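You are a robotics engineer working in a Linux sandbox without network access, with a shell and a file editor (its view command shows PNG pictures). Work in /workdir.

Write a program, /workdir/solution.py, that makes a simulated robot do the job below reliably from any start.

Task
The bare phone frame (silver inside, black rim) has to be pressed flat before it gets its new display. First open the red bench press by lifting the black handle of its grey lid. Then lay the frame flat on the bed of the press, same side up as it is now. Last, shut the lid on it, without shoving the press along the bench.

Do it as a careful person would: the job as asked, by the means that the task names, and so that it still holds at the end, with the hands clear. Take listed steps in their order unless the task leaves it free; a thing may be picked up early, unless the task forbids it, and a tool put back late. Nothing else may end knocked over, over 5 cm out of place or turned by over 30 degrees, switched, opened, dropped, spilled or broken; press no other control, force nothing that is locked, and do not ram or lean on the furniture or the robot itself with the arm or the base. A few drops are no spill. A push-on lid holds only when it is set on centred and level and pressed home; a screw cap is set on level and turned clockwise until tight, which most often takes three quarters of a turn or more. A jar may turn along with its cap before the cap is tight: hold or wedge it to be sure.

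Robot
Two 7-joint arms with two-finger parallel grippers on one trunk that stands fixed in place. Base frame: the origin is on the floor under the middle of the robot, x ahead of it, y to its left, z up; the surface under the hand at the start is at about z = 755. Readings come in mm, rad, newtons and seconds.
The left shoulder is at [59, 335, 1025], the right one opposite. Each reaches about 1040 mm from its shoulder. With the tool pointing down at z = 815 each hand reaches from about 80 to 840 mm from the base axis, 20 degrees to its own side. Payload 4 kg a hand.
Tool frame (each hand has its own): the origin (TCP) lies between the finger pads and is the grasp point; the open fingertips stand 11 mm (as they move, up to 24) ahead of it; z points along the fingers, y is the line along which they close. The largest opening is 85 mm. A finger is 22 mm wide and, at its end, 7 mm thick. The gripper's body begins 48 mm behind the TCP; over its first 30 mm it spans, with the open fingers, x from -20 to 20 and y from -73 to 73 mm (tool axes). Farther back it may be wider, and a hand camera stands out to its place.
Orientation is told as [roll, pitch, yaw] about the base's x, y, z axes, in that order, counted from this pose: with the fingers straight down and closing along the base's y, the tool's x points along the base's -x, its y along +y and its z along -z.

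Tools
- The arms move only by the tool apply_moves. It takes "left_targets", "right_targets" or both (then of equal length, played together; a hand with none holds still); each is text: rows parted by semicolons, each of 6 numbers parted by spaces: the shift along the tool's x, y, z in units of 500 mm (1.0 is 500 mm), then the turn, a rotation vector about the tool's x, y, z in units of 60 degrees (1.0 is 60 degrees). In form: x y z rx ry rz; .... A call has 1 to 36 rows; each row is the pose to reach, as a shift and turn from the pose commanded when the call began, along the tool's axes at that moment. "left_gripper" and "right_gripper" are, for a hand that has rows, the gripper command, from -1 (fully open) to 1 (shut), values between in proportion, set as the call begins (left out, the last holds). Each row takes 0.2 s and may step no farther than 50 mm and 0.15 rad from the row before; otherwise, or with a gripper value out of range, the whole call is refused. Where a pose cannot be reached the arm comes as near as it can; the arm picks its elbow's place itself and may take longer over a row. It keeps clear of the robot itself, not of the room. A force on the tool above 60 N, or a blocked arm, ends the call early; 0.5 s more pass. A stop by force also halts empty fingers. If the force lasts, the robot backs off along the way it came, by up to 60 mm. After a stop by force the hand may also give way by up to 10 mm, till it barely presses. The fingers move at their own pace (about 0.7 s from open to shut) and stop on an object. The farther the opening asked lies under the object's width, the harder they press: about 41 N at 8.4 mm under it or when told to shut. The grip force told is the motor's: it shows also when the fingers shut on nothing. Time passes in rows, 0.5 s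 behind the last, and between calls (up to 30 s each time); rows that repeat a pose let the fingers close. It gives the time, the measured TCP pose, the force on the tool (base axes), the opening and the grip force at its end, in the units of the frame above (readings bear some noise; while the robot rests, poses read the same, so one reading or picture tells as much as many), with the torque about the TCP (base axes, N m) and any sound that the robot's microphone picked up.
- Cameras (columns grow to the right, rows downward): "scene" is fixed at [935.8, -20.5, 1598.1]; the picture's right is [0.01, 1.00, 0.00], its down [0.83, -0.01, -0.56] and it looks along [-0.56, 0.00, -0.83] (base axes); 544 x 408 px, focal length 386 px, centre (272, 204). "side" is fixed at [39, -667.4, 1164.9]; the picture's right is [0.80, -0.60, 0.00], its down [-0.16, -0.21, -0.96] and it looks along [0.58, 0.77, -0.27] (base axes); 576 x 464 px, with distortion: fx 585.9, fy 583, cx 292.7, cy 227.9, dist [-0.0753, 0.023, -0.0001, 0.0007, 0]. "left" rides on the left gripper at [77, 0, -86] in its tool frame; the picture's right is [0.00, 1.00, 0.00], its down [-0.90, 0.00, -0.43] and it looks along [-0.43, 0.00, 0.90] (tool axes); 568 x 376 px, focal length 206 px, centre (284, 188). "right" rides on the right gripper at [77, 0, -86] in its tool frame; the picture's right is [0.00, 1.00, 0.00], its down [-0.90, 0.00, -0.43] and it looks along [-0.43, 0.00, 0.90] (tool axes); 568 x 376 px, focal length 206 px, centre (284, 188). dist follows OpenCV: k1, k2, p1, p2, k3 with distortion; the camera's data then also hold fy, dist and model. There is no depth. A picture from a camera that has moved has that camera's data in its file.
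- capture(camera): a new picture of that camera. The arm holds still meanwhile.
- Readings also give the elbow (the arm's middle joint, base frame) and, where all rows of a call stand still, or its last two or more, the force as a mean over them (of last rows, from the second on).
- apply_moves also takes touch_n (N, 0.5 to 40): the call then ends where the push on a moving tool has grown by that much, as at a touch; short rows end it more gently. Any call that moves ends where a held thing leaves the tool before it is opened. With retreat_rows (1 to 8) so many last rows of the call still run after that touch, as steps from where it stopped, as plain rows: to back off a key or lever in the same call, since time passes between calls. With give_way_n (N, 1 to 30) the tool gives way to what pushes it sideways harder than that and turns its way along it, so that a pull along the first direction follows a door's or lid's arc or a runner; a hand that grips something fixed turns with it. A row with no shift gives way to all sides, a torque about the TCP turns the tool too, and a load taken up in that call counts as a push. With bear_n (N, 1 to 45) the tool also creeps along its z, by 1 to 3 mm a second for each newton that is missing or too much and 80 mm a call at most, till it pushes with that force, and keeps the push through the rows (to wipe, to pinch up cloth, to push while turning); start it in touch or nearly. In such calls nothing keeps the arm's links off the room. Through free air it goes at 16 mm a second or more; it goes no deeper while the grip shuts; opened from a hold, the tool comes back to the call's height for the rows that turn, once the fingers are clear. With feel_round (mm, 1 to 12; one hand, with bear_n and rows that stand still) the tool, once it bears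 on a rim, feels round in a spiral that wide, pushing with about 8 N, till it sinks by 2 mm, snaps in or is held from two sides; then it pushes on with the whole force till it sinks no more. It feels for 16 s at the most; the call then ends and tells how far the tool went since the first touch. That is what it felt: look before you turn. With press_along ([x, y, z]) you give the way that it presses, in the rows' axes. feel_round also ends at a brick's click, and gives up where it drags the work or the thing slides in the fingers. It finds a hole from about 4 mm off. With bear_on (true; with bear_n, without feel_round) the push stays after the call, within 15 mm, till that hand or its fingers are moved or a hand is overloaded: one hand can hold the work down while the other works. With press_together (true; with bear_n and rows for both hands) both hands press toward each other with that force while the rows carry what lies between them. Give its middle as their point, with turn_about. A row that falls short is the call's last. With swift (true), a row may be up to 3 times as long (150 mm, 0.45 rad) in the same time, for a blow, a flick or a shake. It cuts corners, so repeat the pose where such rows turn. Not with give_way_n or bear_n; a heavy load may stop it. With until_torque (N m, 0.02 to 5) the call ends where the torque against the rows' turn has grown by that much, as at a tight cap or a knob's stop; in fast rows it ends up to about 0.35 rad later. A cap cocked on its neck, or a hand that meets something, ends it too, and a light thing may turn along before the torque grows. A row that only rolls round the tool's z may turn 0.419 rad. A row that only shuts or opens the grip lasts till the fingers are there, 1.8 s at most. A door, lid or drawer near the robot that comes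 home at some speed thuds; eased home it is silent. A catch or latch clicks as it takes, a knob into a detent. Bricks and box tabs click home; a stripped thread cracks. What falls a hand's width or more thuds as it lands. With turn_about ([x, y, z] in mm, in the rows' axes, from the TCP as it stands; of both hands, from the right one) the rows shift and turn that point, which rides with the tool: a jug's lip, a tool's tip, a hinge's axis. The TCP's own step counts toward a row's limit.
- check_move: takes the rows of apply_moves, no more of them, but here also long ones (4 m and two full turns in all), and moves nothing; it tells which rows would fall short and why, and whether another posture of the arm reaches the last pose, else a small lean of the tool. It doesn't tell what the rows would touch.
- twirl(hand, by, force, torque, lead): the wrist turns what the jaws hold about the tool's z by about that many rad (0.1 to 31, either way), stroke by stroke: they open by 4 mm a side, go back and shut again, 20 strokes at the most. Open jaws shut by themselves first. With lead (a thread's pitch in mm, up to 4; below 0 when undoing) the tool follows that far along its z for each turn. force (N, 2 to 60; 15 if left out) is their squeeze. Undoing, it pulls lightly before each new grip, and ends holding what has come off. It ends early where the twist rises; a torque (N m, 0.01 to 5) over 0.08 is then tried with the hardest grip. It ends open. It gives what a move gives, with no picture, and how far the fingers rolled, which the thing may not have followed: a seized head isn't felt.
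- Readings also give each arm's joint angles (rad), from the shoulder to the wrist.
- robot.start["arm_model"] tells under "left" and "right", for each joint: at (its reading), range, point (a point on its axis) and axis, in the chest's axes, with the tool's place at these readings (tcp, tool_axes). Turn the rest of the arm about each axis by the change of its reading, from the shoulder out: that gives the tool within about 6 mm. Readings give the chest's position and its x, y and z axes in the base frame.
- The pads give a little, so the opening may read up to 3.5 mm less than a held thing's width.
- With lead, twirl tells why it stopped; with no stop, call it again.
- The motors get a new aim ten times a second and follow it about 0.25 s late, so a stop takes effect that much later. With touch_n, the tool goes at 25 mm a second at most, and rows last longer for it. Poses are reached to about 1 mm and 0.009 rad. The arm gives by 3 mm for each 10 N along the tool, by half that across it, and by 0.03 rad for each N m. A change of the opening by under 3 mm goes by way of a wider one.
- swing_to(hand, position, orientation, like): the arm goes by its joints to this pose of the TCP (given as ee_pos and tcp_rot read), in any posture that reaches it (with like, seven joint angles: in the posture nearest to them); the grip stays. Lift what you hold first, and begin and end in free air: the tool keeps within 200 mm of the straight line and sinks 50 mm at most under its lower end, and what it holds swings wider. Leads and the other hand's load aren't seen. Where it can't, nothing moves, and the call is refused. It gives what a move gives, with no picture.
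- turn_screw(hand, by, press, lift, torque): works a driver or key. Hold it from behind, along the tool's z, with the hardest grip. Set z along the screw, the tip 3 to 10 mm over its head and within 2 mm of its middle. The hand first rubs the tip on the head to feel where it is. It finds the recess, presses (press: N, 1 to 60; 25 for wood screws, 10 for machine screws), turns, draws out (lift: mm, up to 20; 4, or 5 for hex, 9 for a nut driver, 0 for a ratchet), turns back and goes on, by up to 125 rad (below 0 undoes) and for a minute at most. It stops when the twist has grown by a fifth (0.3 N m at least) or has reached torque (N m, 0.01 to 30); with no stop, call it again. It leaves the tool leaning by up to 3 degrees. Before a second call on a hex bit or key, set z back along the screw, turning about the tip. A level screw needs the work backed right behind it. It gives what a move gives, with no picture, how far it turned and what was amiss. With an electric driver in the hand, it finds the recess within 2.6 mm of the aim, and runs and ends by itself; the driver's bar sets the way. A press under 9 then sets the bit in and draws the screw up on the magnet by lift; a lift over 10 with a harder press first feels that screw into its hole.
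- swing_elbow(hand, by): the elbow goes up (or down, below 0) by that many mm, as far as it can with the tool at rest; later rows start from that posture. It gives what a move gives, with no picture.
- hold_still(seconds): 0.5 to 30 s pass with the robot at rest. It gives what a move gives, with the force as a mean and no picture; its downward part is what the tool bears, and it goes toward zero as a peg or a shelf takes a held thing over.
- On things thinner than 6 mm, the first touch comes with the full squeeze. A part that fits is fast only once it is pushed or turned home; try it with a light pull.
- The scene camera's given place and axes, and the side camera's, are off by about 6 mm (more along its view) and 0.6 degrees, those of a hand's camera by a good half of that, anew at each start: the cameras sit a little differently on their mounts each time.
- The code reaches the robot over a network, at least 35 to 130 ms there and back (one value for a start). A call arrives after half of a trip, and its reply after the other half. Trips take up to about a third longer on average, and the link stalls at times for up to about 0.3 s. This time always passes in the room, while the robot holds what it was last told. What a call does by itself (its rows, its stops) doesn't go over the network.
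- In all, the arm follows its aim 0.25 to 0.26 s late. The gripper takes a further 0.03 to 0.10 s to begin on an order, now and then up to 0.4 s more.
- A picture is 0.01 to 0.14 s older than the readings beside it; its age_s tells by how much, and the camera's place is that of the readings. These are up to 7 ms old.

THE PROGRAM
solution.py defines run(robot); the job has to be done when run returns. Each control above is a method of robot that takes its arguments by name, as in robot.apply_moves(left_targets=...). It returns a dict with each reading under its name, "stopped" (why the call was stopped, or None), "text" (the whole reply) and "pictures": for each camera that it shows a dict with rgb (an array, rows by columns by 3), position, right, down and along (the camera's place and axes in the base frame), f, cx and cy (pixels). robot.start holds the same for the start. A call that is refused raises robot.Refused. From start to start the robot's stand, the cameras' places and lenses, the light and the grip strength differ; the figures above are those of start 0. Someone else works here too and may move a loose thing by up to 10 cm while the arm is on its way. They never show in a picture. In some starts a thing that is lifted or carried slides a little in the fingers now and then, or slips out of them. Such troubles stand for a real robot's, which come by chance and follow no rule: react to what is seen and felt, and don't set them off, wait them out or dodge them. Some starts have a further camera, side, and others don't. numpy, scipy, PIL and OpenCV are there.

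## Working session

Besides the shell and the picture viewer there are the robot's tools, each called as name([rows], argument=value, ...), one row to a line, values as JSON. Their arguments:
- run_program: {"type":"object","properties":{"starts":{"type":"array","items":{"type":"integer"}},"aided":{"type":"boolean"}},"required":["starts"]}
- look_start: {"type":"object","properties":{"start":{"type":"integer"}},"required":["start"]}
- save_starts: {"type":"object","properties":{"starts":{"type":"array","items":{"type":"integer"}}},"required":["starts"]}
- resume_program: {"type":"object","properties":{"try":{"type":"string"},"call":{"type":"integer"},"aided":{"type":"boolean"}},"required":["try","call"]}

Start 0 reads:
time: 0.0
left_ee_pos: [431.0, 160.4, 1068.7]
left_tcp_rot: [0.0, 0.0, 0.0]
left_force: [-0.4, 0.3, 0.7]
left_wrist_torque: [-0.01, 0.0, -0.02]
left_width: 85.2
left_grip_force: 0.0
left_joint angles: [-0.171, 0.339, -0.838, 1.492, 0.253, 1.422, 2.466]
left_elbow: [194.2, 360.7, 1420.6]
right_ee_pos: [420.4, -186.4, 1115.5]
right_tcp_rot: [0.0, 0.0, 0.0]
right_force: [0.4, 0.3, -0.9]
right_wrist_torque: [0.01, 0.01, -0.01]
right_width: 85.1
right_grip_force: 0.0
right_joint angles: [-0.374, 0.323, -1.058, 1.415, 0.279, 1.562, 2.48]
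right_elbow: [176.2, -382.7, 1427.1]
chest position: [0.1, -0.1, 1024.9]
chest axes: [[1.0, 0.0, 0.0], [0.0, 1.0, 0.0], [0.0, 0.0, 1.0]]
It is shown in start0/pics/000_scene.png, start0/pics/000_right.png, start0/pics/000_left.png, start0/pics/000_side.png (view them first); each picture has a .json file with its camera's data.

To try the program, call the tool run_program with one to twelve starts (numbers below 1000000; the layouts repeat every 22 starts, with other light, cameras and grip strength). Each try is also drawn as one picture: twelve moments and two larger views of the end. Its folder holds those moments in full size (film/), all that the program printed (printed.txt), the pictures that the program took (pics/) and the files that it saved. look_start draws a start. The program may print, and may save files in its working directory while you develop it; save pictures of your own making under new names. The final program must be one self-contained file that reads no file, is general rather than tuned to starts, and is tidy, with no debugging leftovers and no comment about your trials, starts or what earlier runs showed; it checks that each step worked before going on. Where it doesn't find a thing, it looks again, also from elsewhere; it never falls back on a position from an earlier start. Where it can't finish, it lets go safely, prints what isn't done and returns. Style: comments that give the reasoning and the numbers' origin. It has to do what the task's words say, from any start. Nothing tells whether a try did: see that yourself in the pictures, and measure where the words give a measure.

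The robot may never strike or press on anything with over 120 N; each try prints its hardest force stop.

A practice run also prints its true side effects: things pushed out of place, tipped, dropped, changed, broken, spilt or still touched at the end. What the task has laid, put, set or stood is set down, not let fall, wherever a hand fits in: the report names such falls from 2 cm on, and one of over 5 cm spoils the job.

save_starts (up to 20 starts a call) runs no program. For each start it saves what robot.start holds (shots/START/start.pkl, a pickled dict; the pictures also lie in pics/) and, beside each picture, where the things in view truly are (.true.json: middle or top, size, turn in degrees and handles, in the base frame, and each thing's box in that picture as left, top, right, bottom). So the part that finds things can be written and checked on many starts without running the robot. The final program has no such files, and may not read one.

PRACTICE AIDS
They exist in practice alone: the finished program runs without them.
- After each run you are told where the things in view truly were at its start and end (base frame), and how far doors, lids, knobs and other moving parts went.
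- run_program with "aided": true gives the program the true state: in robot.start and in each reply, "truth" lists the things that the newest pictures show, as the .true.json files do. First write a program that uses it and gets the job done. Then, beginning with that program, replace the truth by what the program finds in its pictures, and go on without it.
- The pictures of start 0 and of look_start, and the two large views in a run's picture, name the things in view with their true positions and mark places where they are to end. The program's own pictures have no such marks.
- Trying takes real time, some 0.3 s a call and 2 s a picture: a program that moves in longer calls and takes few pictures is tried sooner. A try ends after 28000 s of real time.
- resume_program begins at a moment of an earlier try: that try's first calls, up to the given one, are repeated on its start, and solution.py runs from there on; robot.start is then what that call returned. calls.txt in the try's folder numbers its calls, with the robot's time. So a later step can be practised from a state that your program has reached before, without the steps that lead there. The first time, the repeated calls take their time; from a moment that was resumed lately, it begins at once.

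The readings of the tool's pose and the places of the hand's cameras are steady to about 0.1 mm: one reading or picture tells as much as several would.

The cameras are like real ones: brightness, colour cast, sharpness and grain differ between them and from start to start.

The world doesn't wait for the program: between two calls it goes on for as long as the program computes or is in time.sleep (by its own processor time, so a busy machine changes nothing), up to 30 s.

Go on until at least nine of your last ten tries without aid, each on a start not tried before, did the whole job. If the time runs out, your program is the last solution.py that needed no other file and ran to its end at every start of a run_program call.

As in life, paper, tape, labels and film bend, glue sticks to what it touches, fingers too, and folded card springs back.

```bash
cd /workdir; ls -laR . | head -50; for f in start0/pics/*.json; do echo $f; cat $f; echo; done; python3 -c "import cv2, numpy, scipy; print(cv2.__version__, numpy.__version__, scipy.__version__)"; nproc
```

```text
.:
total 16
drwxr-xr-x  4 agent agent 4096 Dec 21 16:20 .
drwxr-xr-x 22 root  root  4096 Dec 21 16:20 ..
drwxr-xr-x  2 agent agent 4096 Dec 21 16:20 pics
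drwxr-xr-x  3 agent agent 4096 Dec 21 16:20 start0

./pics:
total 8
drwxr-xr-x 2 agent agent 4096 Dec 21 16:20 .
drwxr-xr-x 4 agent agent 4096 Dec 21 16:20 ..

./start0:
total 12
drwxr-xr-x 3 agent agent 4096 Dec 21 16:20 .
drwxr-xr-x 4 agent agent 4096 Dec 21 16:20 ..
drwxr-xr-x 2 agent agent 4096 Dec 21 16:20 pics

./start0/pics:
total 1188
drwxr-xr-x 2 agent agent   4096 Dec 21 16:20 .
drwxr-xr-x 3 agent agent   4096 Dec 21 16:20 ..
-rw-r--r-- 1 agent agent    195 Jan  1  1970 000_left.json
-rw-r--r-- 1 agent agent 276728 Jan  1  1970 000_left.png
-rw-r--r-- 1 agent agent    196 Jan  1  1970 000_right.json
-rw-r--r-- 1 agent agent 268203 Jan  1  1970 000_right.png
-rw-r--r-- 1 agent agent    190 Jan  1  1970 000_scene.json
-rw-r--r-- 1 agent agent 291690 Jan  1  1970 000_scene.png
-rw-r--r-- 1 agent agent    273 Jan  1  1970 000_side.json
-rw-r--r-- 1 agent agent 347542 Jan  1  1970 000_side.png
start0/pics/000_left.json
{"position": [353.5, 160.2, 1155.0], "right": [-0.0012, 1.0, -0.0011], "down": [0.9025, 0.0015, 0.4307], "along": [0.4307, -0.0004, -0.9025], "f": 206.1, "cx": 284.0, "cy": 188.0, "age_s": 0.038}
start0/pics/000_right.json
{"position": [343.5, -186.5, 1202.4], "right": [-0.0009, 1.0, -0.0005], "down": [0.9022, 0.0011, 0.4311], "along": [0.4311, -0.0001, -0.9022], "f": 206.1, "cx": 284.0, "cy": 188.0, "age_s": 0.045}
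start0/pics/000_scene.json
{"position": [935.8, -20.5, 1598.1], "right": [0.0066, 1.0, 0.0], "down": [0.8284, -0.0054, -0.5601], "along": [-0.5601, 0.0037, -0.8284], "f": 386.0, "cx": 272.0, "cy": 204.0, "age_s": 0.1}
start0/pics/000_side.json
{"position": [39.0, -667.4, 1164.9], "right": [0.797, -0.6039, 0.0], "down": [-0.1618, -0.2135, -0.9635], "along": [0.5819, 0.7679, -0.2679], "f": 585.9, "cx": 292.7, "cy": 227.9, "fy": 583.0, "dist": [-0.0753, 0.023, -0.0001, 0.0007, 0], "model": "radial", "age_s": 0.046}
4.12.0 2.3.5 1.16.1
2
```

View /workdir/start0/pics/000_scene.png

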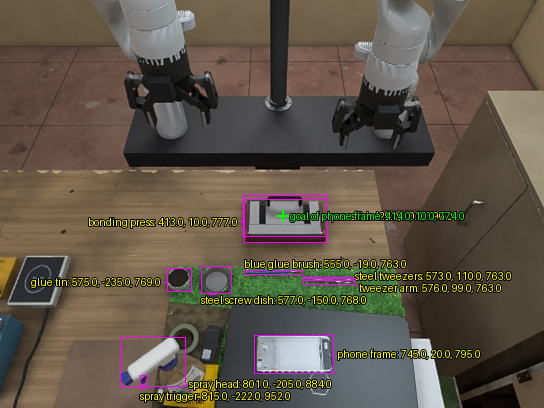

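View /workdir/start0/pics/000_right.png

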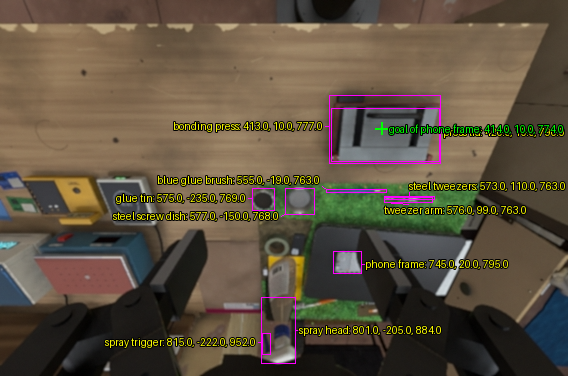

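View /workdir/start0/pics/000_left.png

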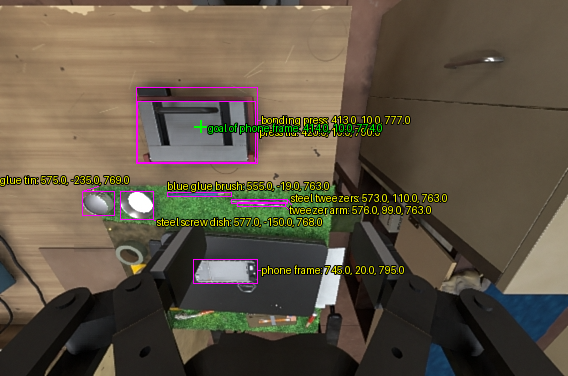

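View /workdir/start0/pics/000_side.png

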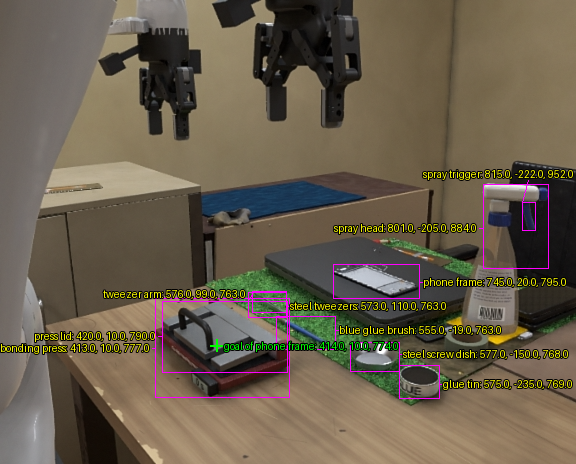

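save_starts(starts=[0,1,2,3,4,5,6,7,8,9,10,11,12,13,14,15,16,17,18,19])

```text
shots/0: start.pkl, pics/000_scene.true.json, pics/000_right.true.json, pics/000_left.true.json, pics/000_side.true.json
shots/1: start.pkl, pics/000_scene.true.json, pics/000_right.true.json, pics/000_left.true.json, pics/000_side.true.json
shots/2: start.pkl, pics/000_scene.true.json, pics/000_right.true.json, pics/000_left.true.json, pics/000_side.true.json
shots/3: start.pkl, pics/000_scene.true.json, pics/000_right.true.json, pics/000_left.true.json, pics/000_side.true.json
shots/4: start.pkl, pics/000_scene.true.json, pics/000_right.true.json, pics/000_left.true.json, pics/000_side.true.json
shots/5: start.pkl, pics/000_scene.true.json, pics/000_right.true.json, pics/000_left.true.json, pics/000_side.true.json
shots/6: start.pkl, pics/000_scene.true.json, pics/000_right.true.json, pics/000_left.true.json, pics/000_side.true.json
shots/7: start.pkl, pics/000_scene.true.json, pics/000_right.true.json, pics/000_left.true.json, pics/000_side.true.json
shots/8: start.pkl, pics/000_scene.true.json, pics/000_right.true.json, pics/000_left.true.json, pics/000_side.true.json
shots/9: start.pkl, pics/000_scene.true.json, pics/000_right.true.json, pics/000_left.true.json, pics/000_side.true.json
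shots/10: start.pkl, pics/000_scene.true.json, pics/000_right.true.json, pics/000_left.true.json, pics/000_side.true.json
shots/11: start.pkl, pics/000_scene.true.json, pics/000_right.true.json, pics/000_left.true.json, pics/000_side.true.json
shots/12: start.pkl, pics/000_scene.true.json, pics/000_right.true.json, pics/000_left.true.json, pics/000_side.true.json
shots/13: start.pkl, pics/000_scene.true.json, pics/000_right.true.json, pics/000_left.true.json, pics/000_side.true.json
shots/14: start.pkl, pics/000_scene.true.json, pics/000_right.true.json, pics/000_left.true.json, pics/000_side.true.json
shots/15: start.pkl, pics/000_scene.true.json, pics/000_right.true.json, pics/000_left.true.json, pics/000_side.true.json
shots/16: start.pkl, pics/000_scene.true.json, pics/000_right.true.json, pics/000_left.true.json, pics/000_side.true.json
shots/17: start.pkl, pics/000_scene.true.json, pics/000_right.true.json, pics/000_left.true.json, pics/000_side.true.json
shots/18: start.pkl, pics/000_scene.true.json, pics/000_right.true.json, pics/000_left.true.json, pics/000_side.true.json
shots/19: start.pkl, pics/000_scene.true.json, pics/000_right.true.json, pics/000_left.true.json, pics/000_side.true.json
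```

```bash
cd /workdir; ls shots/0 shots/0/pics; cat shots/0/pics/000_scene.true.json; echo; python3 -c "
import pickle
d=pickle.load(open('shots/0/start.pkl','rb'))
for k,v in d.items():
    if k=='pictures':
        for c,p in v.items():
            print(c,{a:(b.shape if a=='rgb' else b) for a,b in p.items()})
    else: print(k,repr(v))
"
```

```text
shots/0:
pics
start.pkl

shots/0/pics:
000_left.json
000_left.png
000_left.true.json
000_right.json
000_right.png
000_right.true.json
000_scene.json
000_scene.png
000_scene.true.json
000_side.json
000_side.png
000_side.true.json
{"time_s": 0.0, "things": [{"name": "press lid", "centre": [420.0, 10.0, 790.0], "handles": [[383.0, 10.0, 824.0]], "moves": "turns", "axis": [0.0, 1.0, 0.0], "pivot": [467.0, 10.0, 792.0], "now": -4.0, "shut_open": [0.0, 110.0], "box": [243, 195, 327, 236]}, {"name": "phone frame", "centre": [745.0, 20.0, 795.0], "size": [154.0, 70.0, 6.0], "yaw": 90.0, "tilt": 0, "foot_top_z": [792.0, 798.0], "box": [254, 335, 333, 373]}, {"name": "press bed", "top": [414.0, 10.0, 774.0], "size": [176.0, 84.0], "yaw": 90.0}, {"name": "bonding press", "centre": [413.0, 10.0, 777.0], "size": [200.0, 124.0, 44.0], "yaw": -90.0, "tilt": 0, "foot_top_z": [755.0, 799.0], "box": [244, 199, 327, 242]}, {"name": "steel tweezers", "centre": [573.0, 110.0, 763.0], "size": [120.0, 4.0, 7.0], "yaw": 86.0, "tilt": 0, "foot_top_z": [760.0, 767.0], "box": [303, 277, 351, 280]}, {"name": "tweezer arm", "centre": [576.0, 99.0, 763.0], "moves": "turns", "axis": [0.0, 0.0, 1.0], "pivot": [571.0, 50.0, 763.0], "now": -0.0, "shut_open": [0.0, 4.0], "box": [303, 278, 355, 284]}, {"name": "blue glue brush", "centre": [555.0, -19.0, 763.0], "size": [137.0, 7.0, 7.0], "yaw": 92.0, "tilt": 1, "foot_top_z": [759.0, 768.0], "box": [244,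 270, 302, 274]}, {"name": "glue tin", "centre": [575.0, -235.0, 769.0], "size": [50.0, 50.0, 18.0], "yaw": -90.0, "tilt": 0, "foot_top_z": [760.0, 778.0], "box": [167, 268, 191, 291]}, {"name": "steel screw dish", "centre": [577.0, -150.0, 768.0], "size": [68.0, 66.0, 15.0], "yaw": 90.0, "tilt": 0, "foot_top_z": [760.0, 775.0], "box": [201, 266, 231, 293]}, {"name": "spray head", "centre": [801.0, -205.0, 884.0], "size": [90.0, 32.0, 223.0], "yaw": 128.0, "tilt": 0, "foot_top_z": [772.0, 995.0], "box": [120, 337, 185, 386]}, {"name": "spray trigger", "centre": [815.0, -222.0, 952.0], "handles": [[818.0, -227.0, 943.0]], "moves": "turns", "axis": [0.79, 0.62, 0.0], "pivot": [811.0, -217.0, 975.0], "now": -0.0, "shut_open": [0.0, 22.0], "box": [140, 375, 147, 384]}]}
stopped None
text 'time: 0.0\nleft_ee_pos: [431.0, 160.4, 1068.7]\nleft_tcp_rot: [0.0, 0.0, 0.0]\nleft_force: [-0.4, 0.3, 0.7]\nleft_wrist_torque: [-0.01, 0.0, -0.02]\nleft_width: 85.2\nleft_grip_force: 0.0\nleft_joint angles: [-0.171, 0.339, -0.838, 1.492, 0.253, 1.422, 2.466]\nleft_elbow: [194.2, 360.7, 1420.6]\nright_ee_pos: [420.4, -186.4, 1115.5]\nright_tcp_rot: [0.0, 0.0, 0.0]\nright_force: [0.4, 0.3, -0.9]\nright_wrist_torque: [0.01, 0.01, -0.01]\nright_width: 85.1\nright_grip_force: 0.0\nright_joint angles: [-0.374, 0.323, -1.058, 1.415, 0.279, 1.562, 2.48]\nright_elbow: [176.2, -382.7, 1427.1]\nchest position: [0.1, -0.1, 1024.9]\nchest axes: [[1.0, 0.0, 0.0], [0.0, 1.0, 0.0], [0.0, 0.0, 1.0]]'
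time 0.0
left_ee_pos [431.0, 160.4, 1068.7]
left_tcp_rot [0.0, 0.0, 0.0]
left_force [-0.4, 0.3, 0.7]
left_wrist_torque [-0.01, 0.0, -0.02]
left_width 85.2
left_grip_force 0.0
left_joint angles [-0.171, 0.339, -0.838, 1.492, 0.253, 1.422, 2.466]
left_elbow [194.2, 360.7, 1420.6]
right_ee_pos [420.4, -186.4, 1115.5]
right_tcp_rot [0.0, 0.0, 0.0]
right_force [0.4, 0.3, -0.9]
right_wrist_torque [0.01, 0.01, -0.01]
right_width 85.1
right_grip_force 0.0
right_joint angles [-0.374, 0.323, -1.058, 1.415, 0.279, 1.562, 2.48]
right_elbow [176.2, -382.7, 1427.1]
chest position [0.1, -0.1, 1024.9]
chest axes [[1.0, 0.0, 0.0], [0.0, 1.0, 0.0], [0.0, 0.0, 1.0]]
scene {'position': array([ 935.8,  -20.5, 1598.1]), 'right': array([0.0066, 1.    , 0.    ]), 'down': array([ 0.8284, -0.0054, -0.5601]), 'along': array([-0.5601,  0.0037, -0.8284]), 'f': 386.0, 'cx': 272.0, 'cy': 204.0, 'age_s': 0.1, 'rgb': (408, 544, 3)}
right {'position': array([ 343.5, -186.5, 1202.4]), 'right': array([-9.e-04,  1.e+00, -5.e-04]), 'down': array([0.9022, 0.0011, 0.4311]), 'along': array([ 4.311e-01, -1.000e-04, -9.022e-01]), 'f': 206.1, 'cx': 284.0, 'cy': 188.0, 'age_s': 0.045, 'rgb': (376, 568, 3)}
left {'position': array([ 353.5,  160.2, 1155. ]), 'right': array([-0.0012,  1.    , -0.0011]), 'down': array([0.9025, 0.0015, 0.4307]), 'along': array([ 4.307e-01, -4.000e-04, -9.025e-01]), 'f': 206.1, 'cx': 284.0, 'cy': 188.0, 'age_s': 0.038, 'rgb': (376, 568, 3)}
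side {'position': array([  39. , -667.4, 1164.9]), 'right': array([ 0.797 , -0.6039,  0.    ]), 'down': array([-0.1618, -0.2135, -0.9635]), 'along': array([ 0.5819,  0.7679, -0.2679]), 'f': 585.9, 'cx': 292.7, 'cy': 227.9, 'fy': 583.0, 'dist': array([-0.0753,  0.023 , -0.0001,  0.0007,  0.    ]), 'model': 'radial', 'age_s': 0.046, 'rgb': (464, 576, 3)}
arm_model {'left': {'at': [-0.17017, 0.33912, -0.83758, 1.49226, 0.25255, 1.42244, 2.46545], 'range': [[-3.05433, 3.05433], [-2.19911, 2.19911], [-3.05433, 3.05433], [0.03491, 2.53073], [-3.05433, 3.05433], [-2.04204, 2.04204], [-3.05433, 3.05433]], 'point': [[60.0, 330.0, -128.4], [59.1, 335.3, 0.0], [127.0, 353.4, 198.4], [192.3, 360.3, 398.4], [349.4, 226.4, 369.1], [431.0, 160.6, 353.5], [430.8, 160.5, 186.0]], 'axis': [[0.0, 0.0, -1.0], [-0.1694, 0.9855, 0.0], [0.3278, 0.0563, 0.9431], [0.5772, 0.7783, -0.2471], [0.7714, -0.619, -0.1479], [0.6259, 0.7799, -0.0001], [-0.0001, 0.0, -1.0]], 'slides': [False, False, False, False, False, False, False], 'tcp': [430.8, 160.5, 44.0], 'tool_axes': [[-1.0, 0.0001, 0.0001], [0.0001, 1.0, 0.0], [-0.0001, 0.0, -1.0]]}, 'right': {'at': [-0.37385, 0.32306, -1.05697, 1.41564, 0.27995, 1.56242, 2.47924], 'range': [[-3.05433, 3.05433], [-2.19911, 2.19911], [-3.05433, 3.05433], [0.03491, 2.53073], [-3.05433, 3.05433], [-2.04204, 2.04204], [-3.05433, 3.05433]], 'point': [[60.0, -330.0, -128.4], [58.0, -335.0, 0.0], [117.9, -365.3, 199.5], [176.3, -384.9, 400.8], [336.9, -251.9, 401.0], [420.3, -186.6, 400.2], [420.3, -186.4, 232.7]], 'axis': [[0.0, 0.0, 1.0], [0.3652, 0.9309, 0.0], [-0.2955, 0.1159, -0.9483], [-0.5893, 0.7592, 0.2764], [-0.7886, -0.6149, 0.0075], [-0.6149, 0.7886, 0.0001], [-0.0006, -0.0006, 1.0]], 'slides': [False, False, False, False, False, False, False], 'tcp': [420.4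, -186.3, 90.7], 'tool_axes': [[-1.0, 0.0001, -0.0006], [0.0001, 1.0, 0.0006], [0.0006, 0.0006, -1.0]]}}
```

save_starts(starts=[20,21,22,23,24,25,26,27,28,29,30,31,32,33,34,35,36,37,38,39])

```text
shots/20: start.pkl, pics/000_scene.true.json, pics/000_right.true.json, pics/000_left.true.json, pics/000_side.true.json
shots/21: start.pkl, pics/000_scene.true.json, pics/000_right.true.json, pics/000_left.true.json, pics/000_side.true.json
shots/22: start.pkl, pics/000_scene.true.json, pics/000_right.true.json, pics/000_left.true.json, pics/000_side.true.json
shots/23: start.pkl, pics/000_scene.true.json, pics/000_right.true.json, pics/000_left.true.json, pics/000_side.true.json
shots/24: start.pkl, pics/000_scene.true.json, pics/000_right.true.json, pics/000_left.true.json, pics/000_side.true.json
shots/25: start.pkl, pics/000_scene.true.json, pics/000_right.true.json, pics/000_left.true.json, pics/000_side.true.json
shots/26: start.pkl, pics/000_scene.true.json, pics/000_right.true.json, pics/000_left.true.json, pics/000_side.true.json
shots/27: start.pkl, pics/000_scene.true.json, pics/000_right.true.json, pics/000_left.true.json, pics/000_side.true.json
shots/28: start.pkl, pics/000_scene.true.json, pics/000_right.true.json, pics/000_left.true.json, pics/000_side.true.json
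shots/29: start.pkl, pics/000_scene.true.json, pics/000_right.true.json, pics/000_left.true.json, pics/000_side.true.json
shots/30: start.pkl, pics/000_scene.true.json, pics/000_right.true.json, pics/000_left.true.json, pics/000_side.true.json
shots/31: start.pkl, pics/000_scene.true.json, pics/000_right.true.json, pics/000_left.true.json, pics/000_side.true.json
shots/32: start.pkl, pics/000_scene.true.json, pics/000_right.true.json, pics/000_left.true.json, pics/000_side.true.json
shots/33: start.pkl, pics/000_scene.true.json, pics/000_right.true.json, pics/000_left.true.json, pics/000_side.true.json
shots/34: start.pkl, pics/000_scene.true.json, pics/000_right.true.json, pics/000_left.true.json, pics/000_side.true.json
shots/35: start.pkl, pics/000_scene.true.json, pics/000_right.true.json, pics/000_left.true.json, pics/000_side.true.json
shots/36: start.pkl, pics/000_scene.true.json, pics/000_right.true.json, pics/000_left.true.json, pics/000_side.true.json
shots/37: start.pkl, pics/000_scene.true.json, pics/000_right.true.json, pics/000_left.true.json, pics/000_side.true.json
shots/38: start.pkl, pics/000_scene.true.json, pics/000_right.true.json, pics/000_left.true.json, pics/000_side.true.json
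shots/39: start.pkl, pics/000_scene.true.json, pics/000_right.true.json, pics/000_left.true.json, pics/000_side.true.json
```

```bash
cd /workdir; cat > summ.py <<'E'
import json,pickle,sys,glob,os
for s in sorted(int(x) for x in os.listdir('shots')):
    d=pickle.load(open(f'shots/{s}/start.pkl','rb'))
    T={}
    for f in glob.glob(f'shots/{s}/pics/*.true.json'):
        for t in json.load(open(f))['things']: T[t['name']]=t
    l,p,b,f=T['press lid'],T['bonding press'],T.get('press bed'),T.get('phone frame')
    print(s,'cams',''.join(k[:2] for k in d['pictures']),'press',p['centre'],p['yaw'],p['size'],'piv',l['pivot'],'h',l['handles'][0],l['now'],'bed',b['top'],b['size'],'| frame',f['centre'],f['yaw'],f['size'],f['tilt'])
E
python3 summ.py
```

```text
0 cams scrilesi press [413.0, 10.0, 777.0] -90.0 [200.0, 124.0, 44.0] piv [467.0, 10.0, 792.0] h [383.0, 10.0, 824.0] -4.0 bed [414.0, 10.0, 774.0] [176.0, 84.0] | frame [745.0, 20.0, 795.0] 90.0 [154.0, 70.0, 6.0] 0
1 cams scrilesi press [363.0, -40.0, 777.0] -90.0 [200.0, 124.0, 44.0] piv [417.0, -40.0, 792.0] h [333.0, -40.0, 824.0] -4.0 bed [364.0, -40.0, 774.0] [176.0, 84.0] | frame [695.0, -29.0, 795.0] 90.0 [154.0, 70.0, 6.0] 0
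2 cams scrilesi press [363.0, 10.0, 777.0] -90.0 [200.0, 124.0, 44.0] piv [417.0, 10.0, 792.0] h [333.0, 10.0, 824.0] -4.0 bed [364.0, 10.0, 774.0] [176.0, 84.0] | frame [695.0, 21.0, 795.0] 90.0 [154.0, 70.0, 6.0] 0
3 cams scrilesi press [413.0, 10.0, 777.0] -90.0 [200.0, 124.0, 44.0] piv [467.0, 10.0, 792.0] h [383.0, 10.0, 824.0] -4.0 bed [414.0, 10.0, 774.0] [176.0, 84.0] | frame [745.0, 20.0, 795.0] 90.0 [154.0, 70.0, 6.0] 0
4 cams scrilesi press [363.0, -40.0, 777.0] -90.0 [200.0, 124.0, 44.0] piv [417.0, -40.0, 792.0] h [333.0, -40.0, 824.0] -4.0 bed [364.0, -40.0, 774.0] [176.0, 84.0] | frame [695.0, -29.0, 795.0] 90.0 [154.0, 70.0, 6.0] 0
5 cams scrilesi press [363.0, 10.0, 777.0] -90.0 [200.0, 124.0, 44.0] piv [417.0, 10.0, 792.0] h [333.0, 10.0, 824.0] -4.0 bed [364.0, 10.0, 774.0] [176.0, 84.0] | frame [695.0, 21.0, 795.0] 90.0 [154.0, 70.0, 6.0] 0
6 cams scrilesi press [413.0, 10.0, 777.0] -90.0 [200.0, 124.0, 44.0] piv [467.0, 10.0, 792.0] h [383.0, 10.0, 824.0] -4.0 bed [414.0, 10.0, 774.0] [176.0, 84.0] | frame [745.0, 21.0, 795.0] 90.0 [154.0, 70.0, 6.0] 0Traceback (most recent call last):
  File "/workdir/summ.py", line 7, in <module>
    l,p,b,f=T['press lid'],T['bonding press'],T.get('press bed'),T.get('phone frame')
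                           ~^^^^^^^^^^^^^^^^^
KeyError: 'bonding press'
```

```bash
cd /workdir; cat > summ.py <<'E'
import json,pickle,sys,glob,os
for s in sorted(int(x) for x in os.listdir('shots')):
    d=pickle.load(open(f'shots/{s}/start.pkl','rb'))
    T={}
    for f in glob.glob(f'shots/{s}/pics/*.true.json'):
        for t in json.load(open(f))['things']: T[t['name']]=t
    l,p,b,f=[T.get(k,{}) for k in('press lid','bonding press','press bed','phone frame')]
    print(s,''.join(k[:2] for k in d['pictures']),'press',p.get('centre'),p.get('yaw'),'piv',l.get('pivot'),l.get('axis'),'h',l.get('handles'),l.get('now'),'bed',b.get('top'),b.get('size'),'| frame',f.get('centre'),f.get('yaw'),f.get('size'),f.get('tilt'), len(T))
E
python3 summ.py; cat shots/7/pics/000_scene.true.json
```

```text
0 scrilesi press [413.0, 10.0, 777.0] -90.0 piv [467.0, 10.0, 792.0] [0.0, 1.0, 0.0] h [[383.0, 10.0, 824.0]] -4.0 bed [414.0, 10.0, 774.0] [176.0, 84.0] | frame [745.0, 20.0, 795.0] 90.0 [154.0, 70.0, 6.0] 0 11
1 scrilesi press [363.0, -40.0, 777.0] -90.0 piv [417.0, -40.0, 792.0] [0.0, 1.0, 0.0] h [[333.0, -40.0, 824.0]] -4.0 bed [364.0, -40.0, 774.0] [176.0, 84.0] | frame [695.0, -29.0, 795.0] 90.0 [154.0, 70.0, 6.0] 0 16
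2 scrilesi press [363.0, 10.0, 777.0] -90.0 piv [417.0, 10.0, 792.0] [0.0, 1.0, 0.0] h [[333.0, 10.0, 824.0]] -4.0 bed [364.0, 10.0, 774.0] [176.0, 84.0] | frame [695.0, 21.0, 795.0] 90.0 [154.0, 70.0, 6.0] 0 16
3 scrilesi press [413.0, 10.0, 777.0] -90.0 piv [467.0, 10.0, 792.0] [0.0, 1.0, 0.0] h [[383.0, 10.0, 824.0]] -4.0 bed [414.0, 10.0, 774.0] [176.0, 84.0] | frame [745.0, 20.0, 795.0] 90.0 [154.0, 70.0, 6.0] 0 16
4 scrilesi press [363.0, -40.0, 777.0] -90.0 piv [417.0, -40.0, 792.0] [0.0, 1.0, 0.0] h [[333.0, -40.0, 824.0]] -4.0 bed [364.0, -40.0, 774.0] [176.0, 84.0] | frame [695.0, -29.0, 795.0] 90.0 [154.0, 70.0, 6.0] 0 16
5 scrilesi press [363.0, 10.0, 777.0] -90.0 piv [417.0, 10.0, 792.0] [0.0, 1.0, 0.0] h [[333.0, 10.0, 824.0]] -4.0 bed [364.0, 10.0, 774.0] [176.0, 84.0] | frame [695.0, 21.0, 795.0] 90.0 [154.0, 70.0, 6.0] 0 16
6 scrilesi press [413.0, 10.0, 777.0] -90.0 piv [467.0, 10.0, 792.0] [0.0, 1.0, 0.0] h [[383.0, 10.0, 824.0]] -4.0 bed [414.0, 10.0, 774.0] [176.0, 84.0] | frame [745.0, 21.0, 795.0] 90.0 [154.0, 70.0, 6.0] 0 16
7 scrilesi press None None piv [417.0, -40.0, 792.0] [0.0, 1.0, 0.0] h [[333.0, -40.0, 824.0]] -4.0 bed [364.0, -40.0, 774.0] [176.0, 84.0] | frame [695.0, -29.0, 795.0] 90.0 [154.0, 70.0, 6.0] 0 16
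8 scrilesi press [363.0, 10.0, 777.0] -90.0 piv [417.0, 10.0, 792.0] [0.0, 1.0, 0.0] h [[333.0, 10.0, 824.0]] -4.0 bed [364.0, 10.0, 774.0] [176.0, 84.0] | frame [695.0, 20.0, 795.0] 90.0 [154.0, 70.0, 6.0] 0 16
9 scrilesi press [413.0, 10.0, 777.0] -90.0 piv [467.0, 10.0, 792.0] [0.0, 1.0, 0.0] h [[383.0, 10.0, 824.0]] -4.0 bed [414.0, 10.0, 774.0] [176.0, 84.0] | frame [745.0, 20.0, 795.0] 90.0 [154.0, 70.0, 6.0] 0 16
10 scrilesi press [363.0, -40.0, 777.0] -90.0 piv [417.0, -40.0, 792.0] [0.0, 1.0, 0.0] h [[333.0, -40.0, 824.0]] -4.0 bed [364.0, -40.0, 774.0] [176.0, 84.0] | frame [695.0, -30.0, 795.0] 90.0 [154.0, 70.0, 6.0] 0 16
11 scrilesi press [363.0, 10.0, 777.0] -90.0 piv [417.0, 10.0, 792.0] [0.0, 1.0, 0.0] h [[333.0, 10.0, 824.0]] -4.0 bed [364.0, 10.0, 774.0] [176.0, 84.0] | frame [695.0, 20.0, 795.0] 90.0 [154.0, 70.0, 6.0] 0 16
12 scrilesi press [363.0, -40.0, 777.0] -90.0 piv [417.0, -40.0, 792.0] [0.0, 1.0, 0.0] h [[333.0, -40.0, 824.0]] -4.0 bed [364.0, -40.0, 774.0] [176.0, 84.0] | frame [695.0, -30.0, 795.0] 90.0 [154.0, 70.0, 6.0] 0 16
13 scrilesi press [363.0, 10.0, 777.0] -90.0 piv [417.0, 10.0, 792.0] [0.0, 1.0, 0.0] h [[333.0, 10.0, 824.0]] -4.0 bed [364.0, 10.0, 774.0] [176.0, 84.0] | frame [695.0, 21.0, 795.0] 90.0 [154.0, 70.0, 6.0] 0 16
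14 scrilesi press [363.0, -40.0, 777.0] -90.0 piv [417.0, -40.0, 792.0] [0.0, 1.0, 0.0] h [[333.0, -40.0, 824.0]] -4.0 bed [364.0, -40.0, 774.0] [176.0, 84.0] | frame [695.0, -29.0, 795.0] 90.0 [154.0, 70.0, 6.0] 0 16
15 scrilesi press [363.0, 10.0, 777.0] -90.0 piv [417.0, 10.0, 792.0] [0.0, 1.0, 0.0] h [[333.0, 10.0, 824.0]] -4.0 bed [364.0, 10.0, 774.0] [176.0, 84.0] | frame [695.0, 20.0, 795.0] 90.0 [154.0, 70.0, 6.0] 0 16
16 scrilesi press [363.0, -40.0, 777.0] -90.0 piv [417.0, -40.0, 792.0] [0.0, 1.0, 0.0] h [[333.0, -40.0, 824.0]] -4.0 bed [364.0, -40.0, 774.0] [176.0, 84.0] | frame [695.0, -29.0, 795.0] 90.0 [154.0, 70.0, 6.0] 0 15
17 scrilesi press [363.0, 10.0, 777.0] -90.0 piv [417.0, 10.0, 792.0] [0.0, 1.0, 0.0] h [[333.0, 10.0, 824.0]] -4.0 bed [364.0, 10.0, 774.0] [176.0, 84.0] | frame [695.0, 20.0, 795.0] 90.0 [154.0, 70.0, 6.0] 0 14
18 scrilesi press [363.0, 10.0, 777.0] -90.0 piv [417.0, 10.0, 792.0] [0.0, 1.0, 0.0] h [[333.0, 10.0, 824.0]] -4.0 bed [364.0, 10.0, 774.0] [176.0, 84.0] | frame [695.0, 20.0, 795.0] 90.0 [154.0, 70.0, 6.0] 0 16
19 scrilesi press [363.0, 10.0, 777.0] -90.0 piv [417.0, 10.0, 792.0] [0.0, 1.0, 0.0] h [[333.0, 10.0, 824.0]] -4.0 bed [364.0, 10.0, 774.0] [176.0, 84.0] | frame [695.0, 20.0, 795.0] 90.0 [154.0, 70.0, 6.0] 0 14
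20 scrilesi press [363.0, 10.0, 777.0] -90.0 piv [417.0, 10.0, 792.0] [0.0, 1.0, 0.0] h [[333.0, 10.0, 824.0]] -4.0 bed [364.0, 10.0, 774.0] [176.0, 84.0] | frame [695.0, 21.0, 795.0] 90.0 [154.0, 70.0, 6.0] 0 16
21 scrilesi press [363.0, 10.0, 777.0] -90.0 piv [417.0, 10.0, 792.0] [0.0, 1.0, 0.0] h [[333.0, 10.0, 824.0]] -4.0 bed [364.0, 10.0, 774.0] [176.0, 84.0] | frame [695.0, 21.0, 795.0] 90.0 [154.0, 70.0, 6.0] 0 16
22 scrilesi press [413.0, 10.0, 777.0] -90.0 piv [467.0, 10.0, 792.0] [0.0, 1.0, 0.0] h [[383.0, 10.0, 824.0]] -4.0 bed [414.0, 10.0, 774.0] [176.0, 84.0] | frame [745.0, 21.0, 795.0] 90.0 [154.0, 70.0, 6.0] 0 15
23 scrilesi press [363.0, -40.0, 777.0] -90.0 piv [417.0, -40.0, 792.0] [0.0, 1.0, 0.0] h [[333.0, -40.0, 824.0]] -4.0 bed [364.0, -40.0, 774.0] [176.0, 84.0] | frame [695.0, -29.0, 795.0] 90.0 [154.0, 70.0, 6.0] 0 16
24 scrilesi press [363.0, 10.0, 777.0] -90.0 piv [417.0, 10.0, 792.0] [0.0, 1.0, 0.0] h [[333.0, 10.0, 824.0]] -4.0 bed [364.0, 10.0, 774.0] [176.0, 84.0] | frame [695.0, 20.0, 795.0] 90.0 [154.0, 70.0, 6.0] 0 16
25 scrilesi press [413.0, 10.0, 777.0] -90.0 piv [467.0, 10.0, 792.0] [0.0, 1.0, 0.0] h [[383.0, 10.0, 824.0]] -4.0 bed [414.0, 10.0, 774.0] [176.0, 84.0] | frame [745.0, 21.0, 795.0] 90.0 [154.0, 70.0, 6.0] 0 12
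26 scrilesi press [363.0, -40.0, 777.0] -90.0 piv [417.0, -40.0, 792.0] [0.0, 1.0, 0.0] h [[333.0, -40.0, 824.0]] -4.0 bed [364.0, -40.0, 774.0] [176.0, 84.0] | frame [695.0, -29.0, 795.0] 90.0 [154.0, 70.0, 6.0] 0 16
27 scrilesi press [363.0, 10.0, 777.0] -90.0 piv [417.0, 10.0, 792.0] [0.0, 1.0, 0.0] h [[333.0, 10.0, 824.0]] -4.0 bed [364.0, 10.0, 774.0] [176.0, 84.0] | frame [695.0, 20.0, 795.0] 90.0 [154.0, 70.0, 6.0] 0 16
28 scrilesi press [413.0, 10.0, 777.0] -90.0 piv [467.0, 10.0, 792.0] [0.0, 1.0, 0.0] h [[383.0, 10.0, 824.0]] -4.0 bed [414.0, 10.0, 774.0] [176.0, 84.0] | frame [745.0, 21.0, 795.0] 90.0 [154.0, 70.0, 6.0] 0 14
29 scrilesi press [363.0, -40.0, 777.0] -90.0 piv [417.0, -40.0, 792.0] [0.0, 1.0, 0.0] h [[333.0, -40.0, 824.0]] -4.0 bed [364.0, -40.0, 774.0] [176.0, 84.0] | frame [695.0, -29.0, 795.0] 90.0 [154.0, 70.0, 6.0] 0 16
30 scrilesi press [363.0, 10.0, 777.0] -90.0 piv [417.0, 10.0, 792.0] [0.0, 1.0, 0.0] h [[333.0, 10.0, 824.0]] -4.0 bed [364.0, 10.0, 774.0] [176.0, 84.0] | frame [695.0, 21.0, 795.0] 90.0 [154.0, 70.0, 6.0] 0 16
31 scrilesi press [413.0, 10.0, 777.0] -90.0 piv [467.0, 10.0, 792.0] [0.0, 1.0, 0.0] h [[383.0, 10.0, 824.0]] -4.0 bed [414.0, 10.0, 774.0] [176.0, 84.0] | frame [745.0, 21.0, 795.0] 90.0 [154.0, 70.0, 6.0] 0 16
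32 scrilesi press [363.0, -40.0, 777.0] -90.0 piv [417.0, -40.0, 792.0] [0.0, 1.0, 0.0] h [[333.0, -40.0, 824.0]] -4.0 bed [364.0, -40.0, 774.0] [176.0, 84.0] | frame [695.0, -29.0, 795.0] 90.0 [154.0, 70.0, 6.0] 0 16
33 scrilesi press [363.0, 10.0, 777.0] -90.0 piv [417.0, 10.0, 792.0] [0.0, 1.0, 0.0] h [[333.0, 10.0, 824.0]] -4.0 bed [364.0, 10.0, 774.0] [176.0, 84.0] | frame [695.0, 21.0, 795.0] 90.0 [154.0, 70.0, 6.0] 0 16
34 scrilesi press [363.0, -40.0, 777.0] -90.0 piv [417.0, -40.0, 792.0] [0.0, 1.0, 0.0] h [[333.0, -40.0, 824.0]] -4.0 bed [364.0, -40.0, 774.0] [176.0, 84.0] | frame [695.0, -29.0, 795.0] 90.0 [154.0, 70.0, 6.0] 0 16
35 scrilesi press [363.0, 10.0, 777.0] -90.0 piv [417.0, 10.0, 792.0] [0.0, 1.0, 0.0] h [[333.0, 10.0, 824.0]] -4.0 bed [364.0, 10.0, 774.0] [176.0, 84.0] | frame [695.0, 20.0, 795.0] 90.0 [154.0, 70.0, 6.0] 0 16
36 scrilesi press [363.0, -40.0, 777.0] -90.0 piv [417.0, -40.0, 792.0] [0.0, 1.0, 0.0] h [[333.0, -40.0, 824.0]] -4.0 bed [364.0, -40.0, 774.0] [176.0, 84.0] | frame [695.0, -29.0, 795.0] 90.0 [154.0, 70.0, 6.0] 0 16
37 scrilesi press [363.0, 10.0, 777.0] -90.0 piv [417.0, 10.0, 792.0] [0.0, 1.0, 0.0] h [[333.0, 10.0, 824.0]] -4.0 bed [364.0, 10.0, 774.0] [176.0, 84.0] | frame [695.0, 21.0, 795.0] 90.0 [154.0, 70.0, 6.0] 0 16
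38 scrilesi press [363.0, -40.0, 777.0] -90.0 piv [417.0, -40.0, 792.0] [0.0, 1.0, 0.0] h [[333.0, -40.0, 824.0]] -4.0 bed [364.0, -40.0, 774.0] [176.0, 84.0] | frame [695.0, -30.0, 795.0] 90.0 [154.0, 70.0, 6.0] 0 16
39 scrilesi press [363.0, 10.0, 777.0] -90.0 piv [417.0, 10.0, 792.0] [0.0, 1.0, 0.0] h [[333.0, 10.0, 824.0]] -4.0 bed [364.0, 10.0, 774.0] [176.0, 84.0] | frame [695.0, 21.0, 795.0] 90.0 [154.0, 70.0, 6.0] 0 16
{"time_s": 0.0, "things": [{"name": "press lid", "centre": [370.0, -40.0, 790.0], "handles": [[333.0, -40.0, 824.0]], "moves": "turns", "axis": [0.0, 1.0, 0.0], "pivot": [417.0, -40.0, 792.0], "now": -4.0, "shut_open": [0.0, 110.0], "box": [253, 193, 348, 247]}, {"name": "phone frame", "centre": [695.0, -29.0, 795.0], "size": [154.0, 70.0, 6.0], "yaw": 90.0, "tilt": 0, "foot_top_z": [792.0, 798.0], "box": [205, 326, 316, 391]}, {"name": "press bed", "top": [364.0, -40.0, 774.0], "size": [176.0, 84.0], "yaw": 90.0}, {"name": "spray head", "centre": [751.0, -254.0, 884.0], "size": [90.0, 32.0, 223.0], "yaw": 128.0, "tilt": 0, "foot_top_z": [772.0, 995.0], "box": [30, 243, 111, 327]}, {"name": "glue tin", "centre": [525.0, -285.0, 769.0], "size": [50.0, 50.0, 18.0], "yaw": -90.0, "tilt": 0, "foot_top_z": [760.0, 778.0], "box": [145, 246, 173, 271]}, {"name": "spray trigger", "centre": [765.0, -272.0, 952.0], "handles": [[768.0, -276.0, 943.0]], "moves": "turns", "axis": [0.79, 0.62, 0.0], "pivot": [761.0, -267.0, 975.0], "now": -0.0, "shut_open": [0.0, 22.0], "box": [54, 274, 65, 300]}, {"name": "steel tweezers", "centre": [523.0, 60.0, 763.0], "size": [120.0, 4.0, 7.0], "yaw": 86.0, "tilt": 0, "foot_top_z": [760.0, 767.0], "box": [305, 287, 372, 305]}, {"name": "tweezer arm", "centre": [526.0, 49.0, 763.0], "moves": "turns", "axis": [0.0, 0.0, 1.0],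 "pivot": [521.0, 0.0, 763.0], "now": -0.0, "shut_open": [0.0, 4.0], "box": [305, 288, 369, 308]}, {"name": "steel screw dish", "centre": [527.0, -200.0, 768.0], "size": [68.0, 66.0, 15.0], "yaw": 90.0, "tilt": 0, "foot_top_z": [760.0, 775.0], "box": [182, 253, 218, 281]}, {"name": "tape roll", "centre": [662.0, -255.0, 770.0], "size": [62.0, 62.0, 20.0], "yaw": 90.0, "tilt": 0, "foot_top_z": [760.0, 780.0], "box": [125, 298, 158, 335]}, {"name": "glass cleaner bottle", "centre": [740.0, -240.0, 856.0], "size": [83.0, 53.0, 186.0], "yaw": 128.0, "tilt": 0, "foot_top_z": [763.0, 949.0], "box": [83, 285, 149, 377]}, {"name": "small black battery", "centre": [667.0, -200.0, 762.0], "size": [30.0, 75.0, 5.0], "yaw": 82.0, "tilt": 0, "foot_top_z": [760.0, 765.0], "box": [147, 310, 186, 350]}, {"name": "wireless charging pad", "centre": [530.0, -600.0, 770.0], "size": [100.0, 120.0, 30.0], "yaw": -90.0, "tilt": 0, "foot_top_z": [755.0, 784.0], "box": [0, 205, 59, 256]}, {"name": "white usb adapter", "centre": [762.0, -290.0, 763.0], "size": [10.0, 28.0, 6.0], "yaw": 90.0, "tilt": 0, "foot_top_z": [760.0, 766.0], "box": [77, 357, 93, 373]}, {"name": "blue glue brush", "centre": [505.0, -68.0, 763.0], "size": [137.0, 7.0, 7.0], "yaw": 92.0, "tilt": 1, "foot_top_z": [759.0, 768.0], "box": [235, 268, 307, 283]}, {"name": "laptop lid", "centre": [729.0, 18.0, 788.0], "handles": [[857.0, 6.0, 788.0]], "moves": "turns", "axis": [-0.09, -1.0, 0.0], "pivot": [608.0, 29.0, 786.0], "now": -0.0, "shut_open": [0.0, 130.0], "box": [129, 289, 432, 408]}]}
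```

```bash
cd /workdir; cat > mont.py <<'E'
import sys,pickle,cv2,numpy as np
cam=sys.argv[1]; ss=[int(x) for x in sys.argv[3:]]
ims=[]
for s in ss:
    d=pickle.load(open(f'shots/{s}/start.pkl','rb'))
    if cam not in d['pictures']: continue
    im=d['pictures'][cam]['rgb'][:,:,::-1].copy()
    im=cv2.resize(im,(544,408)) if cam=='scene' else im
    cv2.putText(im,str(s),(5,20),0,0.7,(0,255,255),2); ims.append(im)
h=max(i.shape[0] for i in ims);w=max(i.shape[1] for i in ims)
ims=[cv2.copyMakeBorder(i,0,h-i.shape[0],0,w-i.shape[1],0) for i in ims]
while len(ims)%3: ims.append(np.zeros_like(ims[0]))
cv2.imwrite(sys.argv[2],np.vstack([np.hstack(ims[i:i+3]) for i in range(0,len(ims),3)]))
E
python3 mont.py scene m1.png 0 1 2 3 4 5 6 7 8; python3 mont.py scene m2.png 9 10 11 12 13 14 15 16 17;  python3 mont.py scene m3.png 18 19 20 21 22 23 24 25 26
```

```text
(no output)
```

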